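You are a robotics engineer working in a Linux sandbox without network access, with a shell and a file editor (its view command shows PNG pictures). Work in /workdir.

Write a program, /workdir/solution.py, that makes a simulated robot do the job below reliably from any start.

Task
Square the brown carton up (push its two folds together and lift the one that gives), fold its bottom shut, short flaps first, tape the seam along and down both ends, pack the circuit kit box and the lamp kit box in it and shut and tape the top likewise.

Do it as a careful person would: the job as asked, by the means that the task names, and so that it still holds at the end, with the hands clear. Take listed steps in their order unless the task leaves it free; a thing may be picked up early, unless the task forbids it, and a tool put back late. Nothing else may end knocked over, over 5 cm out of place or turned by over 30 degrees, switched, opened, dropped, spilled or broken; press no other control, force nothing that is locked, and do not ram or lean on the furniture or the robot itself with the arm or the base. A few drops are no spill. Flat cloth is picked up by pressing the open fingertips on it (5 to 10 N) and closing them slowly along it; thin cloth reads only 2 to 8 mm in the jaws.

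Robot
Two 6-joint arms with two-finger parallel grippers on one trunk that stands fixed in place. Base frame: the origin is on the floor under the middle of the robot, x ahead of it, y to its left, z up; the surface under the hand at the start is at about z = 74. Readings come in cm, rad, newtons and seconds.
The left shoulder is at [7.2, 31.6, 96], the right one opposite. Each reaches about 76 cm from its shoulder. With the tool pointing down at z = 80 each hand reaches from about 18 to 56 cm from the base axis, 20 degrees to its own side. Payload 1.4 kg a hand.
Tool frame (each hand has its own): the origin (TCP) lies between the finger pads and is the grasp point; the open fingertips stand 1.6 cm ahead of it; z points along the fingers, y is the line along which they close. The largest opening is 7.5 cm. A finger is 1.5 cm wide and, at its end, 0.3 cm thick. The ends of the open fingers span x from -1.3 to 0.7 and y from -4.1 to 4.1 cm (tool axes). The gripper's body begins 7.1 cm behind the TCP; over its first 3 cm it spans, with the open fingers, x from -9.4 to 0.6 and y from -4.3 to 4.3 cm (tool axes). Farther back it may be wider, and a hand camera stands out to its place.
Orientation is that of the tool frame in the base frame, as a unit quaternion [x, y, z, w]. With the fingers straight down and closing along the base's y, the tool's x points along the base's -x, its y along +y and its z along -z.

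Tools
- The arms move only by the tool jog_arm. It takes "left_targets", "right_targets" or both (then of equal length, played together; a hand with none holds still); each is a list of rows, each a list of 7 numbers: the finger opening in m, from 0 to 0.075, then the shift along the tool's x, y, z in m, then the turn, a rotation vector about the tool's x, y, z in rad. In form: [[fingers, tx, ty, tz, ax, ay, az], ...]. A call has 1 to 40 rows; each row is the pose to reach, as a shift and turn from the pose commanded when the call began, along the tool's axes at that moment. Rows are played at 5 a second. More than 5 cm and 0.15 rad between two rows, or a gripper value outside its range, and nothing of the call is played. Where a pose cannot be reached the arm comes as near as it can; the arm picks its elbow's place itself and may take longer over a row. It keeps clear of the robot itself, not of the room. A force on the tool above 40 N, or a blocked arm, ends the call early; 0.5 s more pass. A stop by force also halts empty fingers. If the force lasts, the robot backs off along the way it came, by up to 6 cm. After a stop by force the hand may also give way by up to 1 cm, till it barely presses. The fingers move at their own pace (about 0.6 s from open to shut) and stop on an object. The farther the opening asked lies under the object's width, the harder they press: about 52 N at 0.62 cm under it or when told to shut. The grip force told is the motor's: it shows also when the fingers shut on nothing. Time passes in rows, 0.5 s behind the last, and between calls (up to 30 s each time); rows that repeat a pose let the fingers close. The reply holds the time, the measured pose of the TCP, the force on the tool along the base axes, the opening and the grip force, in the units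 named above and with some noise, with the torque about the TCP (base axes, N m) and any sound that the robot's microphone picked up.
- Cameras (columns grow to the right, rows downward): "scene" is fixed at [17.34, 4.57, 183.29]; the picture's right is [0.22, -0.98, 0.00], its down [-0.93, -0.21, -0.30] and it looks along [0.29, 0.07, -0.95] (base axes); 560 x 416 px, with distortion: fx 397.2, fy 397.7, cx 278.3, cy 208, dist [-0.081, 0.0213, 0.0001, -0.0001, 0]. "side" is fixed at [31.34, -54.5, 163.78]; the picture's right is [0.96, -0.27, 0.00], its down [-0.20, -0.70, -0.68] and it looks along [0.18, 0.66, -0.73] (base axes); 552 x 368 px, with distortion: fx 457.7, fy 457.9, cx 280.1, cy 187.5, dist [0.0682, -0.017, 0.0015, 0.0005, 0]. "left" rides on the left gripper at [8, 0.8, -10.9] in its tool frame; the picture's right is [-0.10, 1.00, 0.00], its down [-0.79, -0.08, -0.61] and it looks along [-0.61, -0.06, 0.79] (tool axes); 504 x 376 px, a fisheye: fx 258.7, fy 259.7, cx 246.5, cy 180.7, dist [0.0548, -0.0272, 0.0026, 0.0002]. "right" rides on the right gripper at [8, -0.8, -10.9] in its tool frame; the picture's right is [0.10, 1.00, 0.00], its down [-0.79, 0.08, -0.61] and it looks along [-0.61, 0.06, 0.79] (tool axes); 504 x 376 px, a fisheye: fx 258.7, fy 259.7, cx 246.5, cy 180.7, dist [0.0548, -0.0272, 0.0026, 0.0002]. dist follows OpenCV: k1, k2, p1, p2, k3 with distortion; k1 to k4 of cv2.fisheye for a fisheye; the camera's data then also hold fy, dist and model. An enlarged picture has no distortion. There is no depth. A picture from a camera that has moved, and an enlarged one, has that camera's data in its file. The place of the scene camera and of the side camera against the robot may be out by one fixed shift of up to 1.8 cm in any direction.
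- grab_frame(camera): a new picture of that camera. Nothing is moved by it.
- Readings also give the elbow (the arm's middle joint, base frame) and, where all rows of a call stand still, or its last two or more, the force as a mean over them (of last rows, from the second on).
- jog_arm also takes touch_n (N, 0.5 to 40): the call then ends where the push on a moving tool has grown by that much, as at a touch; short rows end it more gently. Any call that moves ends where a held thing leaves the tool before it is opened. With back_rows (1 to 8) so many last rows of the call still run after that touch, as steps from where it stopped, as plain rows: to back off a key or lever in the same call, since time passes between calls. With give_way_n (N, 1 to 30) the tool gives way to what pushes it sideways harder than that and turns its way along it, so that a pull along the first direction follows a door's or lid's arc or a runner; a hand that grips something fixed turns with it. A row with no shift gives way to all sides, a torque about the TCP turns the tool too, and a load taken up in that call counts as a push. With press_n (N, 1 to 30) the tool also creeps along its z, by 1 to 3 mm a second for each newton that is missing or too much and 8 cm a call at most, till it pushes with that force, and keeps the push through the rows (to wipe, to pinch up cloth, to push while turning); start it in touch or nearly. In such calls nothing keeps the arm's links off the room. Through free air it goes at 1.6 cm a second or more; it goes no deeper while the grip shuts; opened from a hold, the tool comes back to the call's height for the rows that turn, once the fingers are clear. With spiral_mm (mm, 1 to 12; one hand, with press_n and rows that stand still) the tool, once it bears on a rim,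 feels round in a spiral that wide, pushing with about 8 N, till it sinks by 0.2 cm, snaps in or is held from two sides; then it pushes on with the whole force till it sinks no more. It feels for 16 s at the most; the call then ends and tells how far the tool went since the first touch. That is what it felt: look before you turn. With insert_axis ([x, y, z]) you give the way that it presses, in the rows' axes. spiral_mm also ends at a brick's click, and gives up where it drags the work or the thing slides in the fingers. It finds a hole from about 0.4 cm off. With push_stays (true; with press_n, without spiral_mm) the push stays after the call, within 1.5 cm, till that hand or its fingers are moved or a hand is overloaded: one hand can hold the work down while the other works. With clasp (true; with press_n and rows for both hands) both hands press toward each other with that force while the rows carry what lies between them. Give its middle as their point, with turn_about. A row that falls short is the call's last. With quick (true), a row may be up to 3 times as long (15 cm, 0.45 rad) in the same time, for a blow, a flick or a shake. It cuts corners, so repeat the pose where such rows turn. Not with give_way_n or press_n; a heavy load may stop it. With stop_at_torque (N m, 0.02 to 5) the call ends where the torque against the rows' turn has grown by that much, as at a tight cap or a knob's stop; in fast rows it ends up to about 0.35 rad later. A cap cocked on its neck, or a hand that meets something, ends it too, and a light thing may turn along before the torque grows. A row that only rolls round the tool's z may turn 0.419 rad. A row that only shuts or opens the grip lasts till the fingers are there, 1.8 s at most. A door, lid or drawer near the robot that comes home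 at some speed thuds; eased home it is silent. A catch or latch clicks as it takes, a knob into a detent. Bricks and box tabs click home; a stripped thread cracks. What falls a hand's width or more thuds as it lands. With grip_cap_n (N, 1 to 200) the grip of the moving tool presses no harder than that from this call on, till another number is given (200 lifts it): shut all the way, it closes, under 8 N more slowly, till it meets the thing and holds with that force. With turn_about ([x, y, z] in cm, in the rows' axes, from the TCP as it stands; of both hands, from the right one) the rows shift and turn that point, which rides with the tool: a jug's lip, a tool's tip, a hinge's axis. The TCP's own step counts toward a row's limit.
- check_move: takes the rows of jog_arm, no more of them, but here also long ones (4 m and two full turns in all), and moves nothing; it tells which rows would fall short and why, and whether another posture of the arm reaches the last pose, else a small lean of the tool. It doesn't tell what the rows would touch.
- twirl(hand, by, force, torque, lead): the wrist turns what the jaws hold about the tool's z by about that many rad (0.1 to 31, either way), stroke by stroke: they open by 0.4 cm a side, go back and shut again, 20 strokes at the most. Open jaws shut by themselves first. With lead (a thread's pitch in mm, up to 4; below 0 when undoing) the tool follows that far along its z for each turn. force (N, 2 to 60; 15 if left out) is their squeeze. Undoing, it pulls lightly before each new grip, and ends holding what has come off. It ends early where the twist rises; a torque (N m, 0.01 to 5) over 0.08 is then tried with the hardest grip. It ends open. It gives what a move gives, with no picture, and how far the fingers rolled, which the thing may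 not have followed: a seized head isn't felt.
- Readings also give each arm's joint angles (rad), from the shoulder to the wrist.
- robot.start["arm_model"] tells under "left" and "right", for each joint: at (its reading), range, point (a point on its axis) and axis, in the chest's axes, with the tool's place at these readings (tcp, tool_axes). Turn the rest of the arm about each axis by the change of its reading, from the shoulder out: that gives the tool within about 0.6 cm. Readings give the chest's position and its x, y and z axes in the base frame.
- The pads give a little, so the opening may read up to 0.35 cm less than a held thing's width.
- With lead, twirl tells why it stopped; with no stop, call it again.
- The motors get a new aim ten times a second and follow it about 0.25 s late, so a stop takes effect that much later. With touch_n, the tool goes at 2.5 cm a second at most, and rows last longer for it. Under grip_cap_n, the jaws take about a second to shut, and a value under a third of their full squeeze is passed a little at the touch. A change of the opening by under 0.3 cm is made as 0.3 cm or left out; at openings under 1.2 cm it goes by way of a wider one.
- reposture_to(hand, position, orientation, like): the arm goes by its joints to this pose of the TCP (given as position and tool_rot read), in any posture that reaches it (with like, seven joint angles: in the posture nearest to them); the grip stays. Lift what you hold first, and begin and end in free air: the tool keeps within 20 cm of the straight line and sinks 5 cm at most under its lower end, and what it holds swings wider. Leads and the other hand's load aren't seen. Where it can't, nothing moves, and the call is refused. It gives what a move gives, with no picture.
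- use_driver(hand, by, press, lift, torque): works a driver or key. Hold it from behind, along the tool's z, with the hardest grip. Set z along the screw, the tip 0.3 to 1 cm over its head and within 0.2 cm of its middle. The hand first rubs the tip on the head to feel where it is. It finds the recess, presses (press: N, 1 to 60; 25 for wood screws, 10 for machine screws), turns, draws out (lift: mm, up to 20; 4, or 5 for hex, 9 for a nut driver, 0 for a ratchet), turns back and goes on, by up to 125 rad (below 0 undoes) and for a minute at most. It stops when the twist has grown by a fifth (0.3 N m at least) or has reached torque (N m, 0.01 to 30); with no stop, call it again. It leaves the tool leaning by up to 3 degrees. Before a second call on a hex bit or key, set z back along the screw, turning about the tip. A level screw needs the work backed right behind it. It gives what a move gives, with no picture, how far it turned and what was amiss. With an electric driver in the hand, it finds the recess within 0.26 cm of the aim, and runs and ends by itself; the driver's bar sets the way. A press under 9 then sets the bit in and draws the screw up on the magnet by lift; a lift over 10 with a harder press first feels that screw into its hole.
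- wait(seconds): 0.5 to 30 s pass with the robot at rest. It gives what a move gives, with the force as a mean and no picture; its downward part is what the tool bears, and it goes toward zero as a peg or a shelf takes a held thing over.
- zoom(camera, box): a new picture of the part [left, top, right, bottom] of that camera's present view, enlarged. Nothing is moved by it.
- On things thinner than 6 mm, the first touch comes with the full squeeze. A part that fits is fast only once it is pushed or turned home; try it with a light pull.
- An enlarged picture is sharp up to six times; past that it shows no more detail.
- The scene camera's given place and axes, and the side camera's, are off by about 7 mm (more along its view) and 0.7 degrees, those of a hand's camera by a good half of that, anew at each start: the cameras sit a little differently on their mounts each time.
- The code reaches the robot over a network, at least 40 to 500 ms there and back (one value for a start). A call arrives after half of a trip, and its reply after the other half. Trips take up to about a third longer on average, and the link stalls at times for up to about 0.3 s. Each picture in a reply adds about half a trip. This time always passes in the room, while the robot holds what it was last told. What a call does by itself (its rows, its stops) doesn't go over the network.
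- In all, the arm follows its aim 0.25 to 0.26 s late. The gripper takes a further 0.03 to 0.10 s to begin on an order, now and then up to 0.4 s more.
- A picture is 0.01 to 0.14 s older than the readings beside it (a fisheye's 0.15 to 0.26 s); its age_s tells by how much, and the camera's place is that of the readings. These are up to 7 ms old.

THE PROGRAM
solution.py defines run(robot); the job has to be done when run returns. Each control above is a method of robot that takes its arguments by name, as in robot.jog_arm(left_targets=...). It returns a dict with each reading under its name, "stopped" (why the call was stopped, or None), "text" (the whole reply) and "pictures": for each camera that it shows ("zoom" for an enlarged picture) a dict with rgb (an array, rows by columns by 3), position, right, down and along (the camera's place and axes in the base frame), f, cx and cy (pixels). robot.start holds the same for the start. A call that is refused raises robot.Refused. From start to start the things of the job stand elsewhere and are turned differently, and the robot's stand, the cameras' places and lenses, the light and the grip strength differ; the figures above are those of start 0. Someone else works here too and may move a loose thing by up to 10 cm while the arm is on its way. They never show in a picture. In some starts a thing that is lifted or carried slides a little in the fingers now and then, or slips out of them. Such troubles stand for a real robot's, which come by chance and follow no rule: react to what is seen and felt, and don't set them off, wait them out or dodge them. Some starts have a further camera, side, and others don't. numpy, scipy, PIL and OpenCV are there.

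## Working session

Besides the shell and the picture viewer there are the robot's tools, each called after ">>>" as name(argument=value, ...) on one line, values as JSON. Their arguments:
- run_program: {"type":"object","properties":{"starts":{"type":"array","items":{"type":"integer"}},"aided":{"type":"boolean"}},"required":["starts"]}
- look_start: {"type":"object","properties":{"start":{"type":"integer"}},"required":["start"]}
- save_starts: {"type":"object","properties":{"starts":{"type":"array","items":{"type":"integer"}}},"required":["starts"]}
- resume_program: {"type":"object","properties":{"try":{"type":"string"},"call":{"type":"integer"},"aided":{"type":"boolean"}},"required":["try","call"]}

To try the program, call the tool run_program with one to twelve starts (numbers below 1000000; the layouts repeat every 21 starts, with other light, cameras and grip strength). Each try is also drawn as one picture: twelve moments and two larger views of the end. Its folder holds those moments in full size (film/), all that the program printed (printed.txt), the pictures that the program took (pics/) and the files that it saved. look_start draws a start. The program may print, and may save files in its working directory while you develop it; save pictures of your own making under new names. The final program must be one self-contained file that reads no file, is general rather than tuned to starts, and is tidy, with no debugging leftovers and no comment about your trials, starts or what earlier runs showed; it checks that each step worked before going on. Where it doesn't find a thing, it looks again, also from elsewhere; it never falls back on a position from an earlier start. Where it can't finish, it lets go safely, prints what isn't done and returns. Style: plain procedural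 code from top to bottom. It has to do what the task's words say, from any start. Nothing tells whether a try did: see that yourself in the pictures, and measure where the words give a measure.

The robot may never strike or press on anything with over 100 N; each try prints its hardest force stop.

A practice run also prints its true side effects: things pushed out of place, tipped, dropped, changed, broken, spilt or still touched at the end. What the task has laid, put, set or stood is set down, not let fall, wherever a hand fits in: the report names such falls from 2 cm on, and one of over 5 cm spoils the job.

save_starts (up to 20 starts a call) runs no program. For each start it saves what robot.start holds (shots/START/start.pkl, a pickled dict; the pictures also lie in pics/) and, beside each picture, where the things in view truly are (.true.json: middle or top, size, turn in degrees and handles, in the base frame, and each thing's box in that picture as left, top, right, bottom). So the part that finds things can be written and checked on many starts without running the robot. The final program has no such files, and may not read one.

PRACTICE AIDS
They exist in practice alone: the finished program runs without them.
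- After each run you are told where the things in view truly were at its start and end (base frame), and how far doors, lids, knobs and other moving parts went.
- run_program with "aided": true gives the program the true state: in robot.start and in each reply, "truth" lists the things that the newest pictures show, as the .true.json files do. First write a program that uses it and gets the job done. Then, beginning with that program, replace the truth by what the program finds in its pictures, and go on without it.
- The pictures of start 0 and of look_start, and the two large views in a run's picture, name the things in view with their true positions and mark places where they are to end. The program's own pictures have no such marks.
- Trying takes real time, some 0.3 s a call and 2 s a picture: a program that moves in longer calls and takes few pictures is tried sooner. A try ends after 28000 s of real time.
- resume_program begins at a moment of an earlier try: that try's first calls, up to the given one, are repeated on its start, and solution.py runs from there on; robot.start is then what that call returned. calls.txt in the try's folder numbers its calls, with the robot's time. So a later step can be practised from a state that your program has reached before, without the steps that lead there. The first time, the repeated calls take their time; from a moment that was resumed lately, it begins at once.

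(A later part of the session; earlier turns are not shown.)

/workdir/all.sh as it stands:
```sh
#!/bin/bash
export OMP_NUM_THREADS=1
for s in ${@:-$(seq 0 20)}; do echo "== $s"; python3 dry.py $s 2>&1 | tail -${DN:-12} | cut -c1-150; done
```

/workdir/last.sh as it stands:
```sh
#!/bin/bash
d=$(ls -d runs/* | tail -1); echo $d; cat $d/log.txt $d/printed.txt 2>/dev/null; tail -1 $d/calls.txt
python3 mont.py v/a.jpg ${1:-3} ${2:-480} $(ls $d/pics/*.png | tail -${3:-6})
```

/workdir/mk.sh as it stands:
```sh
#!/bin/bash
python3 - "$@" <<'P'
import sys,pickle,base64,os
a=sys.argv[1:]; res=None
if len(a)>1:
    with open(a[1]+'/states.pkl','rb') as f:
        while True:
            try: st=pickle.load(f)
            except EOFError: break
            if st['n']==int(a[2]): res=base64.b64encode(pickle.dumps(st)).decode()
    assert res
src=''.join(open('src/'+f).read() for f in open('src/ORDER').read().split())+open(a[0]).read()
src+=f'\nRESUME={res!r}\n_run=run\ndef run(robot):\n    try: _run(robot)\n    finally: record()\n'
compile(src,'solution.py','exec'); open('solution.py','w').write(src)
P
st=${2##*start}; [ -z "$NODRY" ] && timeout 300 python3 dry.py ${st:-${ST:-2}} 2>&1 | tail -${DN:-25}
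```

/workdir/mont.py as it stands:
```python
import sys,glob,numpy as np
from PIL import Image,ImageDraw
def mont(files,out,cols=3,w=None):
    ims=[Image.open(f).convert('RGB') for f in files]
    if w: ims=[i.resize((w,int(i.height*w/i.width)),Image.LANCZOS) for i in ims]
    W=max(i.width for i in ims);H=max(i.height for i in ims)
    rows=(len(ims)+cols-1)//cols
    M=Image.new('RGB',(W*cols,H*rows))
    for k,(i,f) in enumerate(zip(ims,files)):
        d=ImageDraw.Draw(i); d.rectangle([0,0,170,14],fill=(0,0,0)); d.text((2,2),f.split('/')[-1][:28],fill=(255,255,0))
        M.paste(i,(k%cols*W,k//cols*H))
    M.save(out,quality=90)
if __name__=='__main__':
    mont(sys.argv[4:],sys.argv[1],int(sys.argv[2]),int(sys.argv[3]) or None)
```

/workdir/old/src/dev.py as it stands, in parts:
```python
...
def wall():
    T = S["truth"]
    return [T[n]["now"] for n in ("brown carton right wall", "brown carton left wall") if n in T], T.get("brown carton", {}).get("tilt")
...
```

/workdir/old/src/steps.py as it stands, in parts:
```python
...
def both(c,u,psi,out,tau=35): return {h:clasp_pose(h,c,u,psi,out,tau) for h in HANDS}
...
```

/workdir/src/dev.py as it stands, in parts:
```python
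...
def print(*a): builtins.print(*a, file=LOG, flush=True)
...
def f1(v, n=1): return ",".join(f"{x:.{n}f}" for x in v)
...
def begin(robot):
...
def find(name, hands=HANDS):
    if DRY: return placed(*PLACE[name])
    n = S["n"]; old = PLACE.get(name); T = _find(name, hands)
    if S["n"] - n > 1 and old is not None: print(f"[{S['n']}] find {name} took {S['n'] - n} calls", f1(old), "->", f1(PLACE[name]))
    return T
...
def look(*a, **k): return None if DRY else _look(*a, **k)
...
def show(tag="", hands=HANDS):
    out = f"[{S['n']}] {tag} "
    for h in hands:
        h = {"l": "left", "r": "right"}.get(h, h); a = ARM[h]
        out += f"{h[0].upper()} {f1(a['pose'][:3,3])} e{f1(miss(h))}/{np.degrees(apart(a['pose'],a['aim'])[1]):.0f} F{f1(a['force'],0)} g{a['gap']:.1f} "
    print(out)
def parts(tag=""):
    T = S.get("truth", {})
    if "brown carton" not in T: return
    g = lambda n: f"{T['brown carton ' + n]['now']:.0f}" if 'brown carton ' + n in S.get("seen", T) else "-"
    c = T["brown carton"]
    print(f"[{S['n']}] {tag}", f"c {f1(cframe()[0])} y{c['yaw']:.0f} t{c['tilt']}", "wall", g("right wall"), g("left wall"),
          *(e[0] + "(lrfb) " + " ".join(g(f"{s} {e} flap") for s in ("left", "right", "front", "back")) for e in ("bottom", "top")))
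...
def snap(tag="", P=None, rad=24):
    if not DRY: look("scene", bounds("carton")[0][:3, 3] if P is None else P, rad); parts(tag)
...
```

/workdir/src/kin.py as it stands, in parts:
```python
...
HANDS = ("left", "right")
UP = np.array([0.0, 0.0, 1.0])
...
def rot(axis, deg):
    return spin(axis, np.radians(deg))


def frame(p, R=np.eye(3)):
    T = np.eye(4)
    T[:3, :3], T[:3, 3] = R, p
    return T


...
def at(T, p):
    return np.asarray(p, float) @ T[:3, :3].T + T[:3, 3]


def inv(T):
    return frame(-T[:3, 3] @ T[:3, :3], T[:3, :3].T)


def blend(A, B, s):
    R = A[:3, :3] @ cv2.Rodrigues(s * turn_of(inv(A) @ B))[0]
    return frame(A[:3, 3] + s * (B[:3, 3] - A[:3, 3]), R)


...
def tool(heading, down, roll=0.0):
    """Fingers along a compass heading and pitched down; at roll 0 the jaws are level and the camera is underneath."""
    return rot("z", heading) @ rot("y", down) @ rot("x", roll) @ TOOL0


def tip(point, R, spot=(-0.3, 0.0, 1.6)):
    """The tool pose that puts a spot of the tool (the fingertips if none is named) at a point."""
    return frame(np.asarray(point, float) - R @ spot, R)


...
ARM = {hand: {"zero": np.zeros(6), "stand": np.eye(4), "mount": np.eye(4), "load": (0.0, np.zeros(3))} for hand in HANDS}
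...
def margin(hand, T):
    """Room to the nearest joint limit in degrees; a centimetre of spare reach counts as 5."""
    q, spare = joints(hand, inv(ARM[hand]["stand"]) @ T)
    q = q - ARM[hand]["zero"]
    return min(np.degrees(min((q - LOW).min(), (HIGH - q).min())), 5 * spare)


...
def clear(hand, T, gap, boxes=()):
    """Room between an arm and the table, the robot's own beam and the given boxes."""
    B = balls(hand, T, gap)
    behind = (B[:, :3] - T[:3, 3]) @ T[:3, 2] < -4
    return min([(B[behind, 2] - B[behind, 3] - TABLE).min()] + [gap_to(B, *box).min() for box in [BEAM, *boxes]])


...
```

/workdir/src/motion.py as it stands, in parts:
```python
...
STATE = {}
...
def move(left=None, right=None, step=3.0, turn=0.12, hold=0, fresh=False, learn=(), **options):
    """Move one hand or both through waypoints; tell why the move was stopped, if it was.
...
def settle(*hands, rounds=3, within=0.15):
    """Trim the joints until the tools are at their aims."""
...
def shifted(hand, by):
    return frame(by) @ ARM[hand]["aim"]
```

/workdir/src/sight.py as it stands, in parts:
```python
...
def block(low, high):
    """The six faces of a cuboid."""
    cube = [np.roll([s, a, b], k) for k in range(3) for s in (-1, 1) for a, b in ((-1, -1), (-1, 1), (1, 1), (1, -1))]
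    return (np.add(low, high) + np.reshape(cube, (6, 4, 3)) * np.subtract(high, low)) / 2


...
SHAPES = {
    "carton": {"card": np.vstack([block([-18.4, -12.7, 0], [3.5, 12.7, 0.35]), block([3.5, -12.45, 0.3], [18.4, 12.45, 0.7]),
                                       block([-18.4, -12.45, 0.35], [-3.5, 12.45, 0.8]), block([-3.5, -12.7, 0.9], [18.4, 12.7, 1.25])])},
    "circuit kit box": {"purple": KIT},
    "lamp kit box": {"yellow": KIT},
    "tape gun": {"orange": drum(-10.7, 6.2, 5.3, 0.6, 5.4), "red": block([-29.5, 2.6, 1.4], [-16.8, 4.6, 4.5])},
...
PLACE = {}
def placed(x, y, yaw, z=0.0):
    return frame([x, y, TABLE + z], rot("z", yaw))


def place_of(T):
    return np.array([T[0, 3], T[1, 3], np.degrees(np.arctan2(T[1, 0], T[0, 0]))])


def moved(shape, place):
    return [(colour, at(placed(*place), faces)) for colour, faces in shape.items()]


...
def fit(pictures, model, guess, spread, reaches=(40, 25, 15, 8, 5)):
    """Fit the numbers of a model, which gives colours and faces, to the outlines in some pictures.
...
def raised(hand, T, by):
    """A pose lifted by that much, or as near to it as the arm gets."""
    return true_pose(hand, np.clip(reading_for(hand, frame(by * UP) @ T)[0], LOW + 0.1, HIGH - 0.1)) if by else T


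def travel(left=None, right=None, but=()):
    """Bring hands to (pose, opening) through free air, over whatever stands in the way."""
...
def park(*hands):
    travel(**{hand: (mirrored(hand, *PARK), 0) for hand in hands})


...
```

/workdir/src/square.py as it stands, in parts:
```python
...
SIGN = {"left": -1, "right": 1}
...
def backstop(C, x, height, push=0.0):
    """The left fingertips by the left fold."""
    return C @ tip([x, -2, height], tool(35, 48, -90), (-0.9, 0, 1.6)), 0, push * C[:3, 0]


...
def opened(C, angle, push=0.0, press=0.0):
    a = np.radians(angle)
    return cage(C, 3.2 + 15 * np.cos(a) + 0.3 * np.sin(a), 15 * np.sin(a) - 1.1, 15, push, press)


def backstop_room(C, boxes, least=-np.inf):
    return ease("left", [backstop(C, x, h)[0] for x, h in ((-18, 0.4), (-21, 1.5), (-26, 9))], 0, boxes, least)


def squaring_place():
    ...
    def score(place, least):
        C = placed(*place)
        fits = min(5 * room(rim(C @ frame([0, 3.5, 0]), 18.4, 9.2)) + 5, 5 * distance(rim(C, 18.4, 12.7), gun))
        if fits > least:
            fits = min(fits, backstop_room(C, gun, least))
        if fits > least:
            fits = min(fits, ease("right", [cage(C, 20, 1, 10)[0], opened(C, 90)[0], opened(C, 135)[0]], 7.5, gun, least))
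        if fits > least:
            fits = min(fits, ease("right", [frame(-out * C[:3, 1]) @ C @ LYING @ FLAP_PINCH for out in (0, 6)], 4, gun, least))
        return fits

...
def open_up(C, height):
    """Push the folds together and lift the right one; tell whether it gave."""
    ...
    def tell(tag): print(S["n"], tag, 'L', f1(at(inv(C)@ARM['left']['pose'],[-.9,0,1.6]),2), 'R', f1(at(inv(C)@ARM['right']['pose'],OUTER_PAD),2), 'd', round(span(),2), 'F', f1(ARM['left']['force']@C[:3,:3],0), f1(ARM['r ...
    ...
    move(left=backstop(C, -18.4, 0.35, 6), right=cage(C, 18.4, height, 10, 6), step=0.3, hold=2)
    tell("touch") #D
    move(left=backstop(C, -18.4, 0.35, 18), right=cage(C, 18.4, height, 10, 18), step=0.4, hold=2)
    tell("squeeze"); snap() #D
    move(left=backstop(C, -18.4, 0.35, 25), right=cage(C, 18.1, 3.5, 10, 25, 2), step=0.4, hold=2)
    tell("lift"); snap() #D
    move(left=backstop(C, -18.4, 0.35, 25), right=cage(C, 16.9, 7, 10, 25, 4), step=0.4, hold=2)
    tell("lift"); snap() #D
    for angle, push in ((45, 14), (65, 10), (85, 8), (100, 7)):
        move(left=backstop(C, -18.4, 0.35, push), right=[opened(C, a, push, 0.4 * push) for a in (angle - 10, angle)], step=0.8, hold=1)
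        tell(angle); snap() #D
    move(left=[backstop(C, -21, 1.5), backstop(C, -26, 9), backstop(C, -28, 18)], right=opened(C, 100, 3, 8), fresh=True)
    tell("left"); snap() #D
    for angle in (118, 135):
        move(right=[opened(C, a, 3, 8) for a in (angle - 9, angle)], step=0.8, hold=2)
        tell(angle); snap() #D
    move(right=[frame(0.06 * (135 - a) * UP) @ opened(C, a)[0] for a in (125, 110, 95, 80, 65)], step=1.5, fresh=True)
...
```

```bash
cd /workdir; ./last.sh 4 400 12
```

```text
runs/073_start2
[39] calibrated -1.3,-0.8,-0.4,-4.6,1.4,-2.5 -0.8,0.2,0.4,-3.2,0.8,3.2 47.5,-3.0,-104.6 50.7,32.0,-162.2 47.6,46.1,-130.6 70.4,-31.3,16.4
square at 47.5,-3.0,-104.6 -> 46.0,-3.0,-115.0 margin 12
[50]  c 45.1,-2.9,74.7 y-114 t0 wall - - b(lrfb) - - - - t(lrfb) - - - -
56 near L -18.93,-1.90,0.31 R 18.90,-1.97,0.96 d 37.84 F 2,-5,2 4,-1,0
57 touch L -18.43,-1.86,0.33 R 18.78,-2.21,0.99 d 37.22 F -9,1,0 9,-1,1
58 squeeze L -18.01,-1.88,0.40 R 18.53,-2.26,1.04 d 36.55 F -21,1,2 23,-3,1
[59]  c 44.9,-3.4,74.7 y-114 t0 wall 2 2 b(lrfb) 0 0 0 0 t(lrfb) 0 - 0 0
60 lift L -17.71,-1.81,0.41 R 18.10,-2.37,3.46 d 35.95 F -23,-2,3 25,-0,-2
[61]  c 44.9,-3.4,75.9 y-114 t0 wall 12 12 b(lrfb) 0 0 0 0 t(lrfb) 0 - 0 0
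62 lift L -17.72,-1.82,0.38 R 16.85,-2.29,7.08 d 35.21 F -22,-2,4 25,0,4
[63]  c 45.2,-2.8,77.8 y-114 t0 wall 27 27 b(lrfb) 0 0 0 0 t(lrfb) 0 - 0 0
64 45 L -18.10,-1.82,0.36 R 15.60,-2.27,9.35 d 34.88 F -15,2,1 19,2,7
[65]  c 45.5,-2.2,78.9 y-114 t0 wall 37 37 b(lrfb) 0 0 0 0 t(lrfb) 0 -0 0 0
66 65 L -18.30,-1.88,0.20 R 11.13,-2.22,13.06 d 32.13 F -9,-6,0 17,-5,20
[67]  c 46.4,0.0,80.9 y-113 t0 wall 61 61 b(lrfb) 0 0 0 0 t(lrfb) 0 -0 0 0
68 85 L -17.12,-2.58,0.79 R 1.47,-2.06,14.80 d 23.28 F -2,-0,1 7,-2,0
[69]  c 47.9,4.2,82.1 y-110 t2 wall 108 108 b(lrfb) 0 0 0 0 t(lrfb) 0 -0 0 0
70 100 L -17.20,-2.62,0.74 R -1.05,-1.96,14.23 d 21.05 F -3,0,-0 11,-2,-0
[71]  c 49.0,4.4,81.9 y-106 t5 wall 124 124 b(lrfb) 0 0 0 0 t(lrfb) 0 -0 0 0
!! [71] left margin -2.1 clear 1.8 [  8.  64.  27.  90. -43.  -3.]
72 left L -28.31,-0.85,17.76 R -1.02,-1.91,13.95 d 27.57 F -2,3,0 1,-1,5
[73]  c 49.9,5.5,81.2 y-107 t0 wall 114 114 b(lrfb) 0 0 0 0 t(lrfb) 0 -0 0 0
74 118 L -28.12,-1.28,17.92 R -4.60,-2.36,11.92 d 24.31 F -3,5,1 8,-3,1
[75]  c 50.4,7.2,80.2 y-107 t0 wall 129 129 b(lrfb) 0 0 0 0 t(lrfb) 0 -0 0 0
76 135 L -28.12,-1.29,17.92 R -5.97,-2.28,10.45 d 23.4 F -2,5,0 4,-2,24
[77]  c 50.6,7.7,79.7 y-107 t0 wall 135 135 b(lrfb) 0 0 0 0 t(lrfb) 0 -0 0 0
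[79] end c 48.8,2.6,81.8 y-108 t0 wall 86 86 b(lrfb) 0 0 0 0 t(lrfb) 0 -0 0 0
79 131.8 s zoom
```

View /workdir/v/a.jpg

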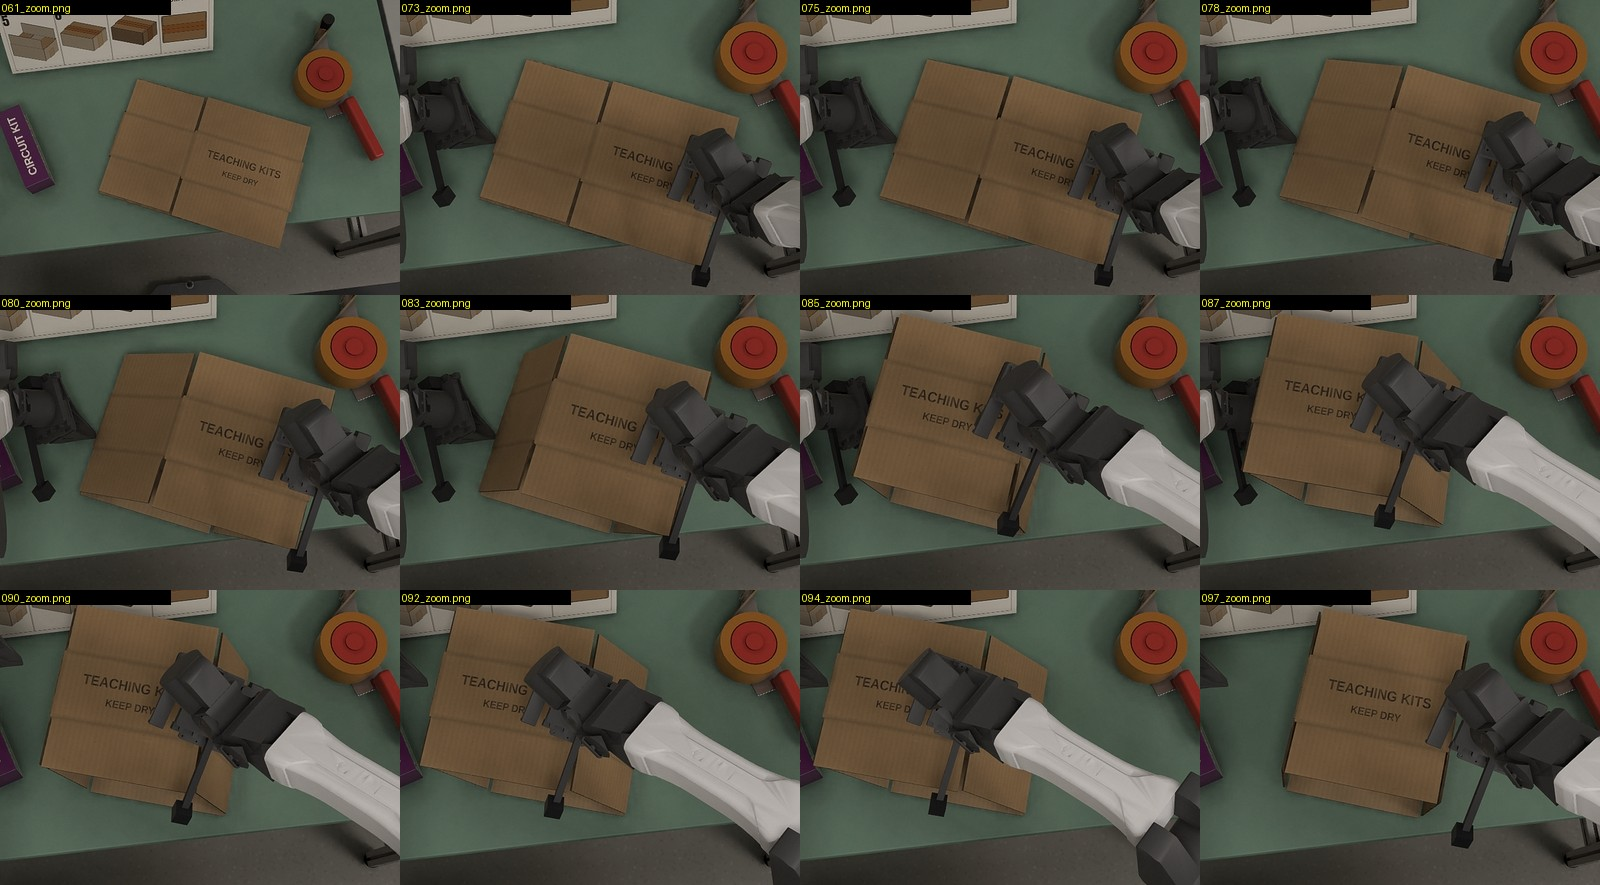

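```bash
cd /workdir
python3 - <<'P'
s=open('src/square.py').read()
a=s.index('    for angle, push in ((45, 14)')
s=s[:a]+'''    for angle, push in ((45, 13), (62, 8), (78, 5)):
        move(left=backstop(C, -18.4, 0.35, push), right=[opened(C, a, push, 3) for a in (angle - 8, angle)], step=0.8, hold=1)
        tell(angle); snap() #D
    move(left=backstop(C, -18.4, 0.35, 4), right=opened(C, 88, 4, 16), step=0.6, hold=1)
    tell(88); snap() #D
    move(left=[backstop(C, -21, 1.5), backstop(C, -26, 9), backstop(C, -26, 18)], right=opened(C, 92, 4, 16), fresh=True)
    tell("left"); snap() #D
    for angle in (112, 135):
        move(right=[opened(C, a, 4, 12) for a in (angle - 11, angle)], step=0.8, hold=2)
        tell(angle); snap() #D
    move(right=[frame(0.04 * (135 - a) * UP) @ opened(C, a)[0] for a in (125, 110, 95, 85)], step=0.6, fresh=True)
    move(right=shifted("right", 5 * UP + 3 * C[:3, 0]))
    snap("end") #D


def tube(angle):
    """The opened carton lying on its front wall, with its end walls at an angle to it."""
    lean = 15.2 * np.array([np.cos(np.radians(angle)), 0, np.sin(np.radians(angle))])
    corners = np.array([[-11.1, 0, 0.1], [11.1, 0, 0.1], [11.1, 0, 0.1] + lean, [-11.1, 0, 0.1] + lean])
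    depth = np.array([0, 12.6, 0])
    return {"card": np.array([[p - depth, q - depth, q + depth, p + depth] for p, q in zip(corners, np.roll(corners, 1, axis=0))])}


def tube_angle():
    """Look at the opened carton and tell the angle of its walls."""
    picture = look("scene", placed(*PLACE["carton"], 7)[:3, 3], 27)
    values, doubt, share = fit([picture], lambda v: moved(tube(v[3]), v[:3]), [*PLACE["carton"], 90], [3, 3, 10, 30])
    print("tube", f1(values), f1(doubt, 2), round(share, 2)) #D
    if share < 0.3:
        return None
    PLACE["carton"], SHAPES["carton"] = values[:3], tube(values[3])
    return values[3]


LYING = frame([-7.45, 0, 7.65])
FLAP_PINCH = frame([0, -9, 7.65], tool(120, 0, -90))
FIRST_PINCH = frame([0, -9, 7.65], rot("x", -20) @ tool(120, 0, -90))
UPENDED = frame(12.55 * UP, rot("x", -90))


def stand_up(place):
    """Take the lying carton by its uppermost bottom flap and stand it, bottom up, at a place."""
    C = placed(*PLACE["carton"], 7.65)
    P = C @ FIRST_PINCH
    back = frame(0.8 * UP - 6 * C[:3, 1]) @ P
    travel(right=(back, 4))
    move(right=P, step=1.5, hold=1, learn=HANDS)
    show("at flap", "r") #D
    move(right=[(frame(2 * UP) @ P, 1.5), (frame(6 * UP) @ P, 0)], step=0.8, hold=2)
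    show("pinch", "r"); snap() #D
    A, B = ARM["right"]["aim"] @ inv(FLAP_PINCH), placed(*place) @ UPENDED
    move(right=[frame((4 * np.sin(np.pi * s) ** 0.5 + 1.5 * s) * UP) @ blend(A, B, s) @ FLAP_PINCH for s in np.linspace(0.05, 0.999, 12)], hold=1, fresh=True)
    settle("right", rounds=2)
    show("turned", "r"); snap() #D
    move(right=B @ FLAP_PINCH, step=0.5, hold=1)
    move(right=(B @ FLAP_PINCH, 3), hold=2)
    move(right=B @ FLAP_PINCH @ frame([0, 0, -9]))
    PLACE["carton"] = np.array(place, float)
    set_carton(17.8, 0, 0, 0)
'''
s=s.replace("15 * np.sin(a) - 1.1, 15","15 * np.sin(a) - 0.8, 15").replace("@ LYING @ FLAP_PINCH for","@ LYING @ FIRST_PINCH for")
s=s.replace('[backstop(C, x, h)[0] for x, h in ((-18, 0.4), (-21, 1.5), (-26, 9))], 0, boxes, least)','[backstop(C, x, h)[0] for x, h in ((-18, 0.4), (-21, 1.5), (-26, 9))], 0, boxes, least)')
s=s.replace('''    move(left=[backstop(C, -21, 1.5), backstop(C, -26, 9), backstop(C, -26, 18)], right''','''    move(left=[backstop(C, -21, 1.5), backstop(C, -26, 9), raised("left", backstop(C, -26, 9)[0], 9)], right''')
open('src/square.py','w').write(s)
P
echo "kin.py motion.py sight.py dev.py kits.py square.py fold.py steps.py" > src/ORDER
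cat > src/fold.py <<'P'


# ---------------------------------------------------------------- folding flaps
# These poses are written in the frame W of the carton's upper face: x runs along the seam toward the right hand's end,
# y toward the long flap that is folded first. Flap angles count from upright.

def standing(top, short, first, second):
    """The standing carton with its upper flaps at these angles."""
    faces = list(block([-11.2, -7.7, 0], [11.2, 7.7, top]))
    for turn, angle, hinge, half in ((0, first, 7.6, 11), (180, second, 7.6, 11), (90, short, 11, 7.3), (270, short, 11, 7.3)):
        flap = frame(top * UP, rot("z", turn)) @ frame([0, hinge, 0], rot("x", angle))
        faces.append(at(flap, [[-half, 0, 0], [half, 0, 0], [half, 0, 7.4], [-half, 0, 7.4]]))
    return {"card": np.array(faces)}


def set_carton(top, *flaps):
    STATE["top"], SHAPES["carton"] = top, standing(top, *flaps)


def deck(place=None):
    return placed(*(PLACE["carton"] if place is None else place), STATE["top"])


def see_flaps(short, first, second):
    """Look at the standing carton, whose long flaps should be near these angles; gives their angles."""
    set_carton(STATE["top"], short, first, second)
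    if DRY: return first, second #D
    picture = look("scene", deck()[:3, 3] - 3 * UP, 26)
    values, doubt, share = fit([picture], lambda v: moved(standing(STATE["top"], short, *v[3:]), v[:3]), [*PLACE["carton"], first, second], [3, 3, 10, 10, 10])
    print("flaps", f1(values), f1(doubt, 2), round(share, 2)); parts() #D
    if share > 0.25 and (doubt[:3] < [0.3, 0.3, 1.5]).all():
        PLACE["carton"] = values[:3]
    else:
        find("carton")
    return values[3:]


def on_arc(angle, radius, off):
    """How far inward and up from a flap's hinge a point is that lies so far out along the flap and off its outer face."""
    a = np.radians(angle)
    return radius * np.sin(a) - off * np.cos(a), radius * np.cos(a) + off * np.sin(a)


def on_short(W, hand, angle):
    inward, up = on_arc(angle, 5.6, 0.4)
    R = tool(8, 55) if hand == "left" else tool(180, 60)
    return W @ tip([SIGN[hand] * (11 - inward), -1 if hand == "left" else 0, up - 0.2], R, (0.3, 0, 1.6)), 0


def in_corner(W, s, h, roll, opening, off):
    """The right hand with one fingertip in the corner between the short flap and the first long flap, the other outside."""
    return W @ tip([s, 7.45 - off, h], rot("x", roll) @ tool(180, 60), (0.6, opening / 2 + 0.15, 1.6)), opening


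def on_wall(W, out, h=-1.5):
    """The left fingertips by the wall under the second long flap."""
    return W @ tip([3, -7.6 - out, h], tool(96, 10, -90)), 0


def astride(W, angle, press=None, side=0.0):
    """The right hand with one fingertip on the first long flap and the other outside its wall."""
    inward, up = on_arc(angle, 5.3, 0.3)
    spot, a = np.array([0.6, 3.15, 1.6]), np.radians(angle)
    force = np.array([0, -np.cos(a), -np.sin(a)]) * (max(0, angle - 25) / 8 if press is None else press) + [0, -side, 0]
    return W @ tip([3, 7.6 - inward, up + 0.2], rot("x", -18) @ tool(180, 55), spot), 5.9, W[:3, :3] @ force, spot


def poke(W, angle):
    """The left fingertips on the second long flap."""
    inward, up = on_arc(angle, 6 - angle / 150, 0.5)
    return W @ tip([3, inward - 7.6, up + 0.2], tool(109, 12 + 0.35 * max(angle, 0))), 0


def across(W, h, opening, press=0.0, s=3.5):
    """The left fingertips on both sides of the seam."""
    return W @ tip([s, 0, h], tool(165, 35), (0.6, 0, 1.6)), opening, -press * UP


def fold_short(farthest):
    """Fold both short flaps at once, and keep the left one down."""
    W = deck()
    travel(**{hand: (raised(hand, on_short(W, hand, -25)[0], 3), 0) for hand in HANDS})
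    move(**{hand: on_short(W, hand, -20) for hand in HANDS}, hold=1, learn=HANDS)
    for angles in ((0, 15, 30, 45), (60, 75, 90), np.linspace(100, farthest, 3)):
        move(**{hand: [on_short(W, hand, a) for a in angles] for hand in HANDS}, step=1, hold=1, learn=HANDS)
        show("short"); snap() #D
    move(left=[on_short(W, "left", a) for a in (100, 92)], right=[on_short(W, "right", 90), raised("right", on_short(W, "right", 70)[0], 7)], step=1.5)


def pinch_corner(W):
    """With the left short flap held down, press the right one down and tip the first long flap over both."""
    move(right=[in_corner(W, 9, 9, 30, 7.5, 1.3), in_corner(W, 7, 4, 30, 7.5, 1.3)], hold=1, fresh=True)
    move(right=in_corner(W, 6, -0.6, 30, 7.5, 1.3), step=1, hold=1, learn=["right"])
    show("down"); snap() #D
    move(right=[in_corner(W, 6, *way) for way in ((-0.6, 38, 5.5, 0.8), (-0.6, 46, 3.5, 0.5), (-0.4, 48, 2, 0.4), (-0.2, 48, 1.3, 0.4), (0, 48, 0, 0.3))], turn=0.04, hold=3)
    show("pinched"); snap() #D
    T = ARM["left"]["aim"]
    move(left=[frame(W[:3, :3] @ by) @ T for by in ([-3, 0, 4], [-9, 0, 8])], fresh=True)


def swing_round(place):
    """Slide the carton, pinched at its corner, to a place, and let go of it there."""
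    A, B = deck(), deck(place)
    move(right=[in_corner(blend(A, B, s), 6, 0, 48, 0, 0.3) for s in np.linspace(0, 1, 7)[1:]], step=2, turn=0.08, hold=1)
    move(right=in_corner(B, 6, 0, 54, 0, 0.3), turn=0.04, hold=1, learn=["right"])
    settle("right", rounds=2)
    show("swung", "r"); snap() #D
    move(right=[in_corner(B, 6, *way) for way in ((0, 40, 0, 0.3), (0.2, 28, 0, 0.3), (0.3, 26, 3, 1.2), (5, 26, 3.5, 3.5), (9, 26, 3.5, 5.5))], step=1.5, turn=0.08)
    PLACE["carton"] = np.array(place, float)


def fold_long():
    """Fold the first long flap against the left hand, then the second against the right hand."""
    W = deck()
    travel(left=on_wall(W, 5, 0), right=(raised("right", astride(W, 0)[0], 5), 5.9))
    move(left=on_wall(W, 2), right=astride(W, 0), hold=1)
    move(left=on_wall(W, 0), right=astride(W, 15), step=1, hold=1, learn=HANDS)
    show("start"); snap() #D
    move(right=[astride(W, a) for a in (30, 45, 60, 75)] + [astride(W, 90, 12)], step=0.8, hold=1)
    show("A down"); snap() #D
    move(left=[on_wall(W, 3), poke(W, -25), poke(W, -10)], hold=1, fresh=True)
    for angle, side in ((10, 4), (25, 4), (40, 3), (55, 2), (70, 1), (88, 0)):
        move(left=poke(W, angle), right=astride(W, 90, 12, side), step=0.8, hold=1, learn=["left"])
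        settle("left", rounds=1, within=0.3)
        show(f"B{angle}") #D
    snap() #D
    move(left=[poke(W, a) for a in (70, 50, 30)] + [frame(5 * UP - 4 * W[:3, 1]) @ poke(W, 30)[0]],
         right=[astride(W, a, 0) for a in (70, 50, 30)] + [frame(5 * UP + 8 * W[:3, 1]) @ astride(W, 30)[0]], step=1.5, hold=1, fresh=True)
P
cat > e48.py <<'P'
def run(robot):
    begin(robot); C=find("carton")
    open_up(C,.9)
    PLACE["carton"]=place_of(C@LYING); SHAPES["carton"]=tube(90)
    park("right")
    if not DRY: tube_angle(); parts()
    stand_up((42,-2,-90)); see_flaps(0,0,0)
    fold_short(135); pinch_corner(deck())
    swing_round((45.5,-10,-177)); see_flaps(70,27,0)
    fold_long(); see_flaps(70,46,46)
P
./mk.sh e48.py runs/073_start2 49
```

```text
!! [60] left margin 1.9 clear 2.3 [  5.  64.  28.  82. -43.  -6.]
!! [69] right margin -5.5 clear 13.6 [ 30.  61.  13.  92.  26. -61.]
!! [70] right margin -5.5 clear 18.7 [ 30.  61.  13.  92.  26. -61.]
!! [71] right margin -5.5 clear 18.7 [ 30.  61.  13.  92.  26. -61.]
!! [72] right margin -5.5 clear 18.5 [ 30.  62.  13.  92.  26. -61.]
!! [73] right margin 1.9 clear 19.9 [ 30.  56.  27.  83.  26. -61.]
!! [74] right margin -13.7 clear 19.1 [ 25.  55.  13. 101.  27. -66.]
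!! [75] left margin 1.9 clear 14.2 [  5.  64.  28.  82. -43.  -6.]
!! [75] right margin -13.7 clear 20.6 [ 25.  55.  13. 101.  27. -66.]
!! [78] hands 3.7
!! [79] hands 3.7
dry ok, calls to 100
```

```bash
cd /workdir; python3 - <<'P'
s=open('src/square.py').read()
s=s.replace("FLAP_PINCH = frame([0, -9, 7.65], tool(120, 0, -90))","FLAP_PINCH = frame([4, -9.5, 7.65], tool(135, 0, -90))").replace('FIRST_PINCH = frame([0, -9, 7.65], rot("x", -20) @ tool(120, 0, -90))','FIRST_PINCH = frame([4, -9.5, 7.65], rot("x", -20) @ tool(135, 0, -90))')
open('src/square.py','w').write(s)
s=open('src/fold.py').read()
s=s.replace("on_arc(angle, 5.6, 0.4)",'on_arc(angle, 5.2, 0.4)')
open('src/fold.py','w').write(s)
P
cat > t1.py <<'P'
exec(open('/workdir/s1.py').read())
def keys(W,bottom):
    d={'stand':('right',[frame(2*UP)@W@frame(-17.8*UP)@UPENDED@FLAP_PINCH]) if bottom else ('right',[]),
       'shortR':('right',[frame(2*UP)@on_short(W,'right',-25)[0],on_short(W,'right',120)[0]]),
       'shortL':('left',[frame(2*UP)@on_short(W,'left',-25)[0],on_short(W,'left',120)[0]]),
       'corner':('right',[in_corner(W,9,9,30,7.5,1.3)[0],in_corner(W,6,0,48,0,.3)[0]])}
    return {k:round(min([99]+[min(margin(h,T),5*clear(h,T,0)) for T in Ts])) for k,(h,Ts) in d.items()}
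for top in (17.8,10.7):
  for x in (40,44,48,52):
    best=max(((min(keys(placed(x,y,yaw,top),top>15).values()),y,yaw) for y in range(-18,8,2) for yaw in range(-135,-70,5)))
    print(top,x,best,keys(placed(x,*best[1:],top),top>15))
P
python3 t1.py
```

```text
17.8 40 (21, 0, -95) {'stand': 31, 'shortR': 21, 'shortL': 21, 'corner': 46}
17.8 44 (16, -2, -95) {'stand': 16, 'shortR': 16, 'shortL': 19, 'corner': 40}
17.8 48 (3, -2, -100) {'stand': 7, 'shortR': 16, 'shortL': 3, 'corner': 30}
17.8 52 (-10, -4, -100) {'stand': -10, 'shortR': 8, 'shortL': -10, 'corner': 17}
10.7 40 (37, 0, -95) {'stand': 99, 'shortR': 37, 'shortL': 37, 'corner': 41}
10.7 44 (33, 0, -95) {'stand': 99, 'shortR': 33, 'shortL': 33, 'corner': 49}
10.7 48 (27, 0, -95) {'stand': 99, 'shortR': 28, 'shortL': 27, 'corner': 42}
10.7 52 (19, 0, -95) {'stand': 99, 'shortR': 21, 'shortL': 19, 'corner': 26}
```

```bash
cd /workdir; sed -i 's/stand_up((42,-2,-90))/stand_up((43,-2,-95))/' e48.py; ./mk.sh e48.py runs/073_start2 49
```

```text
!! [60] left margin 1.9 clear 2.3 [  5.  64.  28.  82. -43.  -6.]
!! [73] left margin 1.9 clear 14.2 [  5.  64.  28.  82. -43.  -6.]
!! [73] right margin 2.5 clear 23.2 [ 12.  43.  29.  82.  42. -70.]
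dry ok, calls to 98
```

>>> resume_program(try="runs/073_start2", call=49, aided=true)

```text
start 2: the program ran to its end; ended at 237 s after 88 calls; force stops 0; side effects: none; picture: runs/074_start2/film.png
truly, at the start (base frame, cm): brown carton middle [48.0, 4.7, 74.2], turned -104.0 degrees; circuit kit box middle [49.1, 32.3, 77.2], turned 18.0 degrees; brown carton inside top [43.6, 5.8, 81.8], turned -104.0 degrees; lamp kit box middle [45.8, 46.6, 77.2], turned -130.0 degrees; red tape gun middle [54.0, -29.7, 76.9], turned 16.0 degrees; brown carton right bottom flap middle [35.2, -11.1, 74.4], turned to -0.0 degrees (shut 90.0, open 0.0); brown carton right wall middle [43.4, -13.2, 74.4], turned to 2.0 degrees (shut 90.0, open 0.0); brown carton back bottom flap middle [35.7, -7.6, 75.1], turned to 0.0 degrees (shut 90.0, open 0.0); brown carton back wall middle [44.3, -9.8, 75.1], turned to 178.0 degrees (shut 90.0, open 0.0); brown carton back top flap middle [52.9, -12.0, 75.1], turned to 0.0 degrees (shut 90.0, open 0.0); scrap tray middle [56.5, -63.0, 75.5], turned -90.0 degrees
truly, at the end (base frame, cm): brown carton middle [42.8, -1.2, 86.6], turned -167.0 degrees; circuit kit box middle [49.1, 32.3, 77.2], turned 18.0 degrees; brown carton inside top [44.5, -8.6, 91.1], turned -167.0 degrees; lamp kit box middle [45.8, 46.6, 77.2], turned -130.0 degrees; brown carton front bottom flap middle [43.4, -3.7, 94.5], turned to 43.7 degrees (shut 90.0, open 0.0); brown carton back bottom flap middle [45.0, -13.3, 94.0], turned to 52.7 degrees (shut 90.0, open 0.0); brown carton right bottom flap middle [37.1, -10.4, 91.4], turned to 88.5 degrees (shut 90.0, open 0.0); brown carton left bottom flap middle [51.4, -7.0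, 91.4], turned to 88.2 degrees (shut 90.0, open 0.0); brown carton back wall middle [45.7, -16.3, 86.6], turned to 91.9 degrees (shut 90.0, open 0.0); brown carton right wall middle [33.3, -11.1, 86.6], turned to 88.1 degrees (shut 90.0, open 0.0); brown carton left wall middle [55.2, -6.3, 86.6], turned to 88.1 degrees (shut 90.0, open 0.0); brown carton front top flap middle [42.8, -1.3, 77.8], turned to 2.0 degrees (shut 90.0, open 0.0); brown carton back top flap middle [45.7, -16.2, 77.8], turned to 0.3 degrees (shut 90.0, open 0.0); brown carton right top flap middle [33.3, -11.1, 78.2], turned to -0.0 degrees (shut 90.0, open 0.0); red tape gun middle [54.0, -29.7, 76.9], turned 16.0 degrees; brown carton left top flap middle [55.2, -6.3, 78.2], turned to 0.0 degrees (shut 90.0, open 0.0)
truly, parts that move: brown carton right bottom flap turns from 90 (shut) to 0 (open) degrees: -0 at the start, -0 to 118.5 on the way, 88.5 at the end; brown carton right wall turns from 90 (shut) to 0 (open) degrees: 2 at the start, 2 to 135.1 on the way, 88.1 at the end; brown carton back bottom flap turns from 90 (shut) to 0 (open) degrees: 0 at the start, -1.7 to 90.3 on the way, 52.7 at the end; brown carton back wall turns from 90 (shut) to 0 (open) degrees: 178 at the start, 45 to 178 on the way, 91.9 at the end; brown carton back top flap turns from 90 (shut) to 0 (open) degrees: 0 at the start, -0.7 to 3.3 on the way, 0.3 at the end; brown carton front bottom flap turns from 90 (shut) to 0 (open) degrees: 0 at the start, -1.5 to 85.8 on the way, 43.7 at the end; brown carton left bottom flap turns from 90 (shut) to 0 (open) degrees: 0 at the start, 0 to 120.3 on the way, 88.2 at the end; brown carton left wall turns from 90 (shut) to 0 (open) degrees: 2 at the start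, 2 to 135.1 on the way, 88.1 at the end
```

```bash
cd /workdir; ./last.sh 5 320 20
```

```text
runs/074_start2
56 near L -18.66,-1.88,0.49 R 19.09,-2.02,0.83 d 37.75 F 0,-6,7 -1,2,-2
57 touch L -18.28,-1.87,0.51 R 18.91,-2.21,0.92 d 37.19 F -11,-4,7 14,-3,1
58 squeeze L -17.83,-1.87,0.53 R 18.69,-2.38,0.92 d 36.53 F -18,-6,8 20,-1,2
[59]  c 44.9,-3.6,74.7 y-115 t0 wall 2 2 b(lrfb) 0 0 0 0 t(lrfb) 0 - 0 0
60 lift L -17.53,-1.88,0.56 R 18.21,-2.57,3.38 d 35.86 F -28,-1,10 26,1,-3
[61]  c 44.9,-3.5,75.8 y-116 t0 wall 11 11 b(lrfb) 0 0 0 0 t(lrfb) 0 - 0 0
62 lift L -17.55,-1.84,0.57 R 17.09,-2.45,6.94 d 35.23 F -28,-2,9 26,0,4
[63]  c 45.2,-3.1,77.7 y-115 t0 wall 26 26 b(lrfb) 0 0 0 0 t(lrfb) 0 - 0 0
64 45 L -18.03,-1.73,0.54 R 15.64,-2.24,9.51 d 34.85 F -18,2,8 19,1,6
[65]  c 45.6,-2.4,79.0 y-115 t0 wall 38 38 b(lrfb) 0 0 0 0 t(lrfb) 0 -0 0 0
66 62 L -18.42,-1.55,0.11 R 11.50,-1.80,12.83 d 32.51 F -10,-2,5 17,-2,16
[67]  c 46.5,-0.0,80.8 y-113 t0 wall 59 59 b(lrfb) 0 0 0 0 t(lrfb) 0 -0 0 0
68 78 L -18.55,-1.54,0.16 R 3.49,-1.75,15.06 d 26.6 F -9,3,4 4,-3,8
[69]  c 48.1,3.9,82.0 y-112 t1 wall 94 94 b(lrfb) 0 0 0 0 t(lrfb) 0 -0 0 0
70 88 L -18.57,-1.56,0.14 R 0.78,-1.97,14.63 d 24.17 F -1,-5,3 1,-1,9
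[71]  c 48.6,5.1,81.8 y-112 t1 wall 105 105 b(lrfb) 0 0 0 0 t(lrfb) 0 -0 0 0
72 left L -26.22,-1.58,17.68 R 0.25,-1.95,14.40 d 26.68 F -4,6,-1 3,-1,9
[73]  c 48.7,5.5,81.6 y-112 t0 wall 107 107 b(lrfb) 0 0 0 0 t(lrfb) 0 -0 0 0
74 112 L -25.98,-1.94,17.68 R -3.73,-2.40,12.90 d 22.77 F -1,3,-1 5,-2,3
[75]  c 49.4,7.2,80.7 y-112 t0 wall 122 122 b(lrfb) 0 0 0 0 t(lrfb) 0 -0 0 0
76 135 L -25.99,-1.93,17.71 R -6.52,-2.56,10.42 d 20.79 F -2,1,-1 10,-4,24
[77]  c 49.9,8.4,79.7 y-112 t0 wall 135 135 b(lrfb) 0 0 0 0 t(lrfb) 0 -0 0 0
[80] end c 47.7,3.0,81.8 y-112 t0 wall 86 86 b(lrfb) 0 0 0 0 t(lrfb) 0 - 0 0
tube 48.1,3.5,-112.2,86.3 0.17,0.39,0.63,1.70 0.84
[82]  c 47.7,3.0,81.8 y-112 t0 wall 86 86 b(lrfb) 0 0 0 0 t(lrfb) 0 -0 0 0
[84] at flap R 37.9,3.2,89.5 e0.1,-0.2,0.2/1 F-0,-1,4 g4.0 
[85] pinch R 37.9,3.4,95.4 e0.1,-0.0,0.1/1 F-0,-2,-4 g0.3 
[86]  c 45.3,3.9,85.2 y-113 t18 wall 86 86 b(lrfb) 0 0 0 -1 t(lrfb) 0 -0 2 0
[89] turned R 50.3,-6.6,97.8 e-0.0,0.0,0.0/0 F-7,-2,-4 g0.3 
[90]  c 43.0,-2.7,88.2 y-95 t88 wall 86 86 b(lrfb) 0 0 0 -2 t(lrfb) 0 -0 1 0
flaps 42.6,-2.5,-94.7,-0.7,2.7 0.11,0.12,0.72,1.25,2.69 0.56
[94]  c 42.5,-2.9,86.6 y-94 t90 wall 85 85 b(lrfb) 0 0 0 -1 t(lrfb) 0 -0 1 0
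!! [94] right margin 2.5 clear 23.2 [ 12.  43.  29.  82.  42. -70.]
[97] short L 42.1,6.9,97.1 e-0.2,1.0,0.1/2 F1,5,5 g0.0 R 41.4,-11.7,97.0 e-0.6,-1.1,-0.1/3 F-1,-4,4 g0.0 
[98]  c 42.4,-2.6,86.6 y-93 t90 wall 85 85 b(lrfb) 34 35 -0 -1 t(lrfb) 0 - 1 0
!! [98] hands 3.2
[99] short L 42.3,3.8,93.7 e0.2,-0.3,0.2/1 F-0,4,6 g0.0 R 42.3,-8.4,93.8 e0.2,0.4,0.3/1 F-2,-4,5 g0.0 
[100]  c 42.7,-2.7,86.6 y-93 t90 wall 87 87 b(lrfb) 83 82 -2 -2 t(lrfb) 0 - -0 2
!! [100] hands 3.5
[101] short L 42.3,4.1,90.1 e0.1,-1.2,0.4/3 F-0,-2,4 g0.0 R 42.5,-8.9,90.0 e0.4,1.1,0.3/3 F1,3,4 g0.0 
[102]  c 42.6,-2.7,86.6 y-93 t90 wall 87 87 b(lrfb) 120 118 -2 -2 t(lrfb) 0 - 0 1
[105] down L 42.4,3.1,93.0 e0.3,-1.0,-0.3/3 F0,-1,-2 g0.0 R 50.8,-9.4,94.7 e0.0,-0.0,0.1/0 F-2,-1,7 g7.5 
[106]  c 42.8,-2.5,86.6 y-92 t90 wall 87 87 b(lrfb) 92 90 -2 -2 t(lrfb) 0 - 0 1
[107] pinched L 42.3,3.1,93.0 e0.2,-0.9,-0.3/3 F1,-0,-0 g0.0 R 48.5,-9.0,93.5 e0.4,0.2,0.5/2 F5,1,2 g0.4 
[108]  c 43.4,-2.5,86.6 y-93 t90 wall 90 90 b(lrfb) 91 86 -1 46 t(lrfb) 0 - 2 1
[113] swung R 39.5,-16.3,93.1 e0.0,-0.1,0.1/1 F4,4,11 g0.3 
[114]  c 45.3,-10.3,86.7 y-175 t90 wall 90 90 b(lrfb) 88 87 -1 53 t(lrfb) 0 -0 0 1
flaps 45.0,-9.6,-176.2,22.2,-1.5 0.09,0.11,0.83,4.63,2.39 0.66
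[116]  c 45.1,-9.8,86.6 y-175 t90 wall 89 89 b(lrfb) 80 86 -1 23 t(lrfb) 0 -0 0 -0
[119] start L 41.0,-0.6,90.4 e0.0,0.1,-0.2/0 F-4,2,2 g0.0 R 42.4,-19.7,97.7 e0.2,0.1,-0.1/1 F3,-0,3 g5.9 
[120]  c 45.1,-9.8,86.6 y-175 t90 wall 89 89 b(lrfb) 80 86 -1 23 t(lrfb) 0 -0 0 -0
[121] A down L 41.2,-0.6,90.4 e0.2,0.1,-0.2/0 F-2,3,2 g0.0 R 42.7,-16.2,92.6 e0.7,-0.7,-0.3/2 F3,-1,8 g5.9 
[122]  c 46.2,-9.2,86.6 y-167 t90 wall 87 87 b(lrfb) 89 90 -1 88 t(lrfb) 0 -0 0 -0
[125] B10 L 41.1,-1.3,98.2 e0.1,-0.0,0.1/1 F-4,4,1 g0.0 R 42.4,-16.0,92.4 e0.4,-0.4,-0.5/2 F-1,-6,6 g5.9 
[127] B25 L 40.9,-2.4,97.2 e-0.1,0.3,-0.6/2 F-1,6,1 g0.0 R 42.4,-16.0,92.4 e0.4,-0.4,-0.5/2 F0,-5,7 g5.9 
[129] B40 L 41.5,-4.4,97.9 e0.3,-0.3,0.8/2 F-4,8,3 g0.0 R 42.4,-16.2,92.4 e0.4,-0.6,-0.5/2 F0,-5,6 g5.9 
[131] B55 L 41.6,-5.5,96.8 e0.4,-0.4,0.6/2 F-1,3,6 g0.0 R 42.4,-16.2,92.4 e0.4,-0.6,-0.5/2 F5,-0,8 g5.9 
[133] B70 L 41.2,-5.9,95.1 e-0.1,-0.0,0.0/0 F-0,2,6 g0.0 R 42.4,-16.2,92.4 e0.4,-0.6,-0.5/1 F2,1,7 g5.9 
[134] B88 L 41.2,-6.4,93.5 e-0.1,-0.1,-0.1/1 F-1,2,6 g0.0 R 42.3,-16.1,92.4 e0.4,-0.5,-0.5/1 F-1,-0,4 g5.9 
[135]  c 45.9,-9.5,86.6 y-167 t90 wall 87 87 b(lrfb) 90 90 86 90 t(lrfb) 0 -0 1 1
flaps 45.5,-9.0,-168.6,55.2,43.1 0.08,0.09,0.67,3.02,2.98 0.81
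[137]  c 45.6,-9.2,86.6 y-167 t90 wall 88 88 b(lrfb) 88 88 44 53 t(lrfb) 0 -0 2 0
137 237.1 s zoom
```

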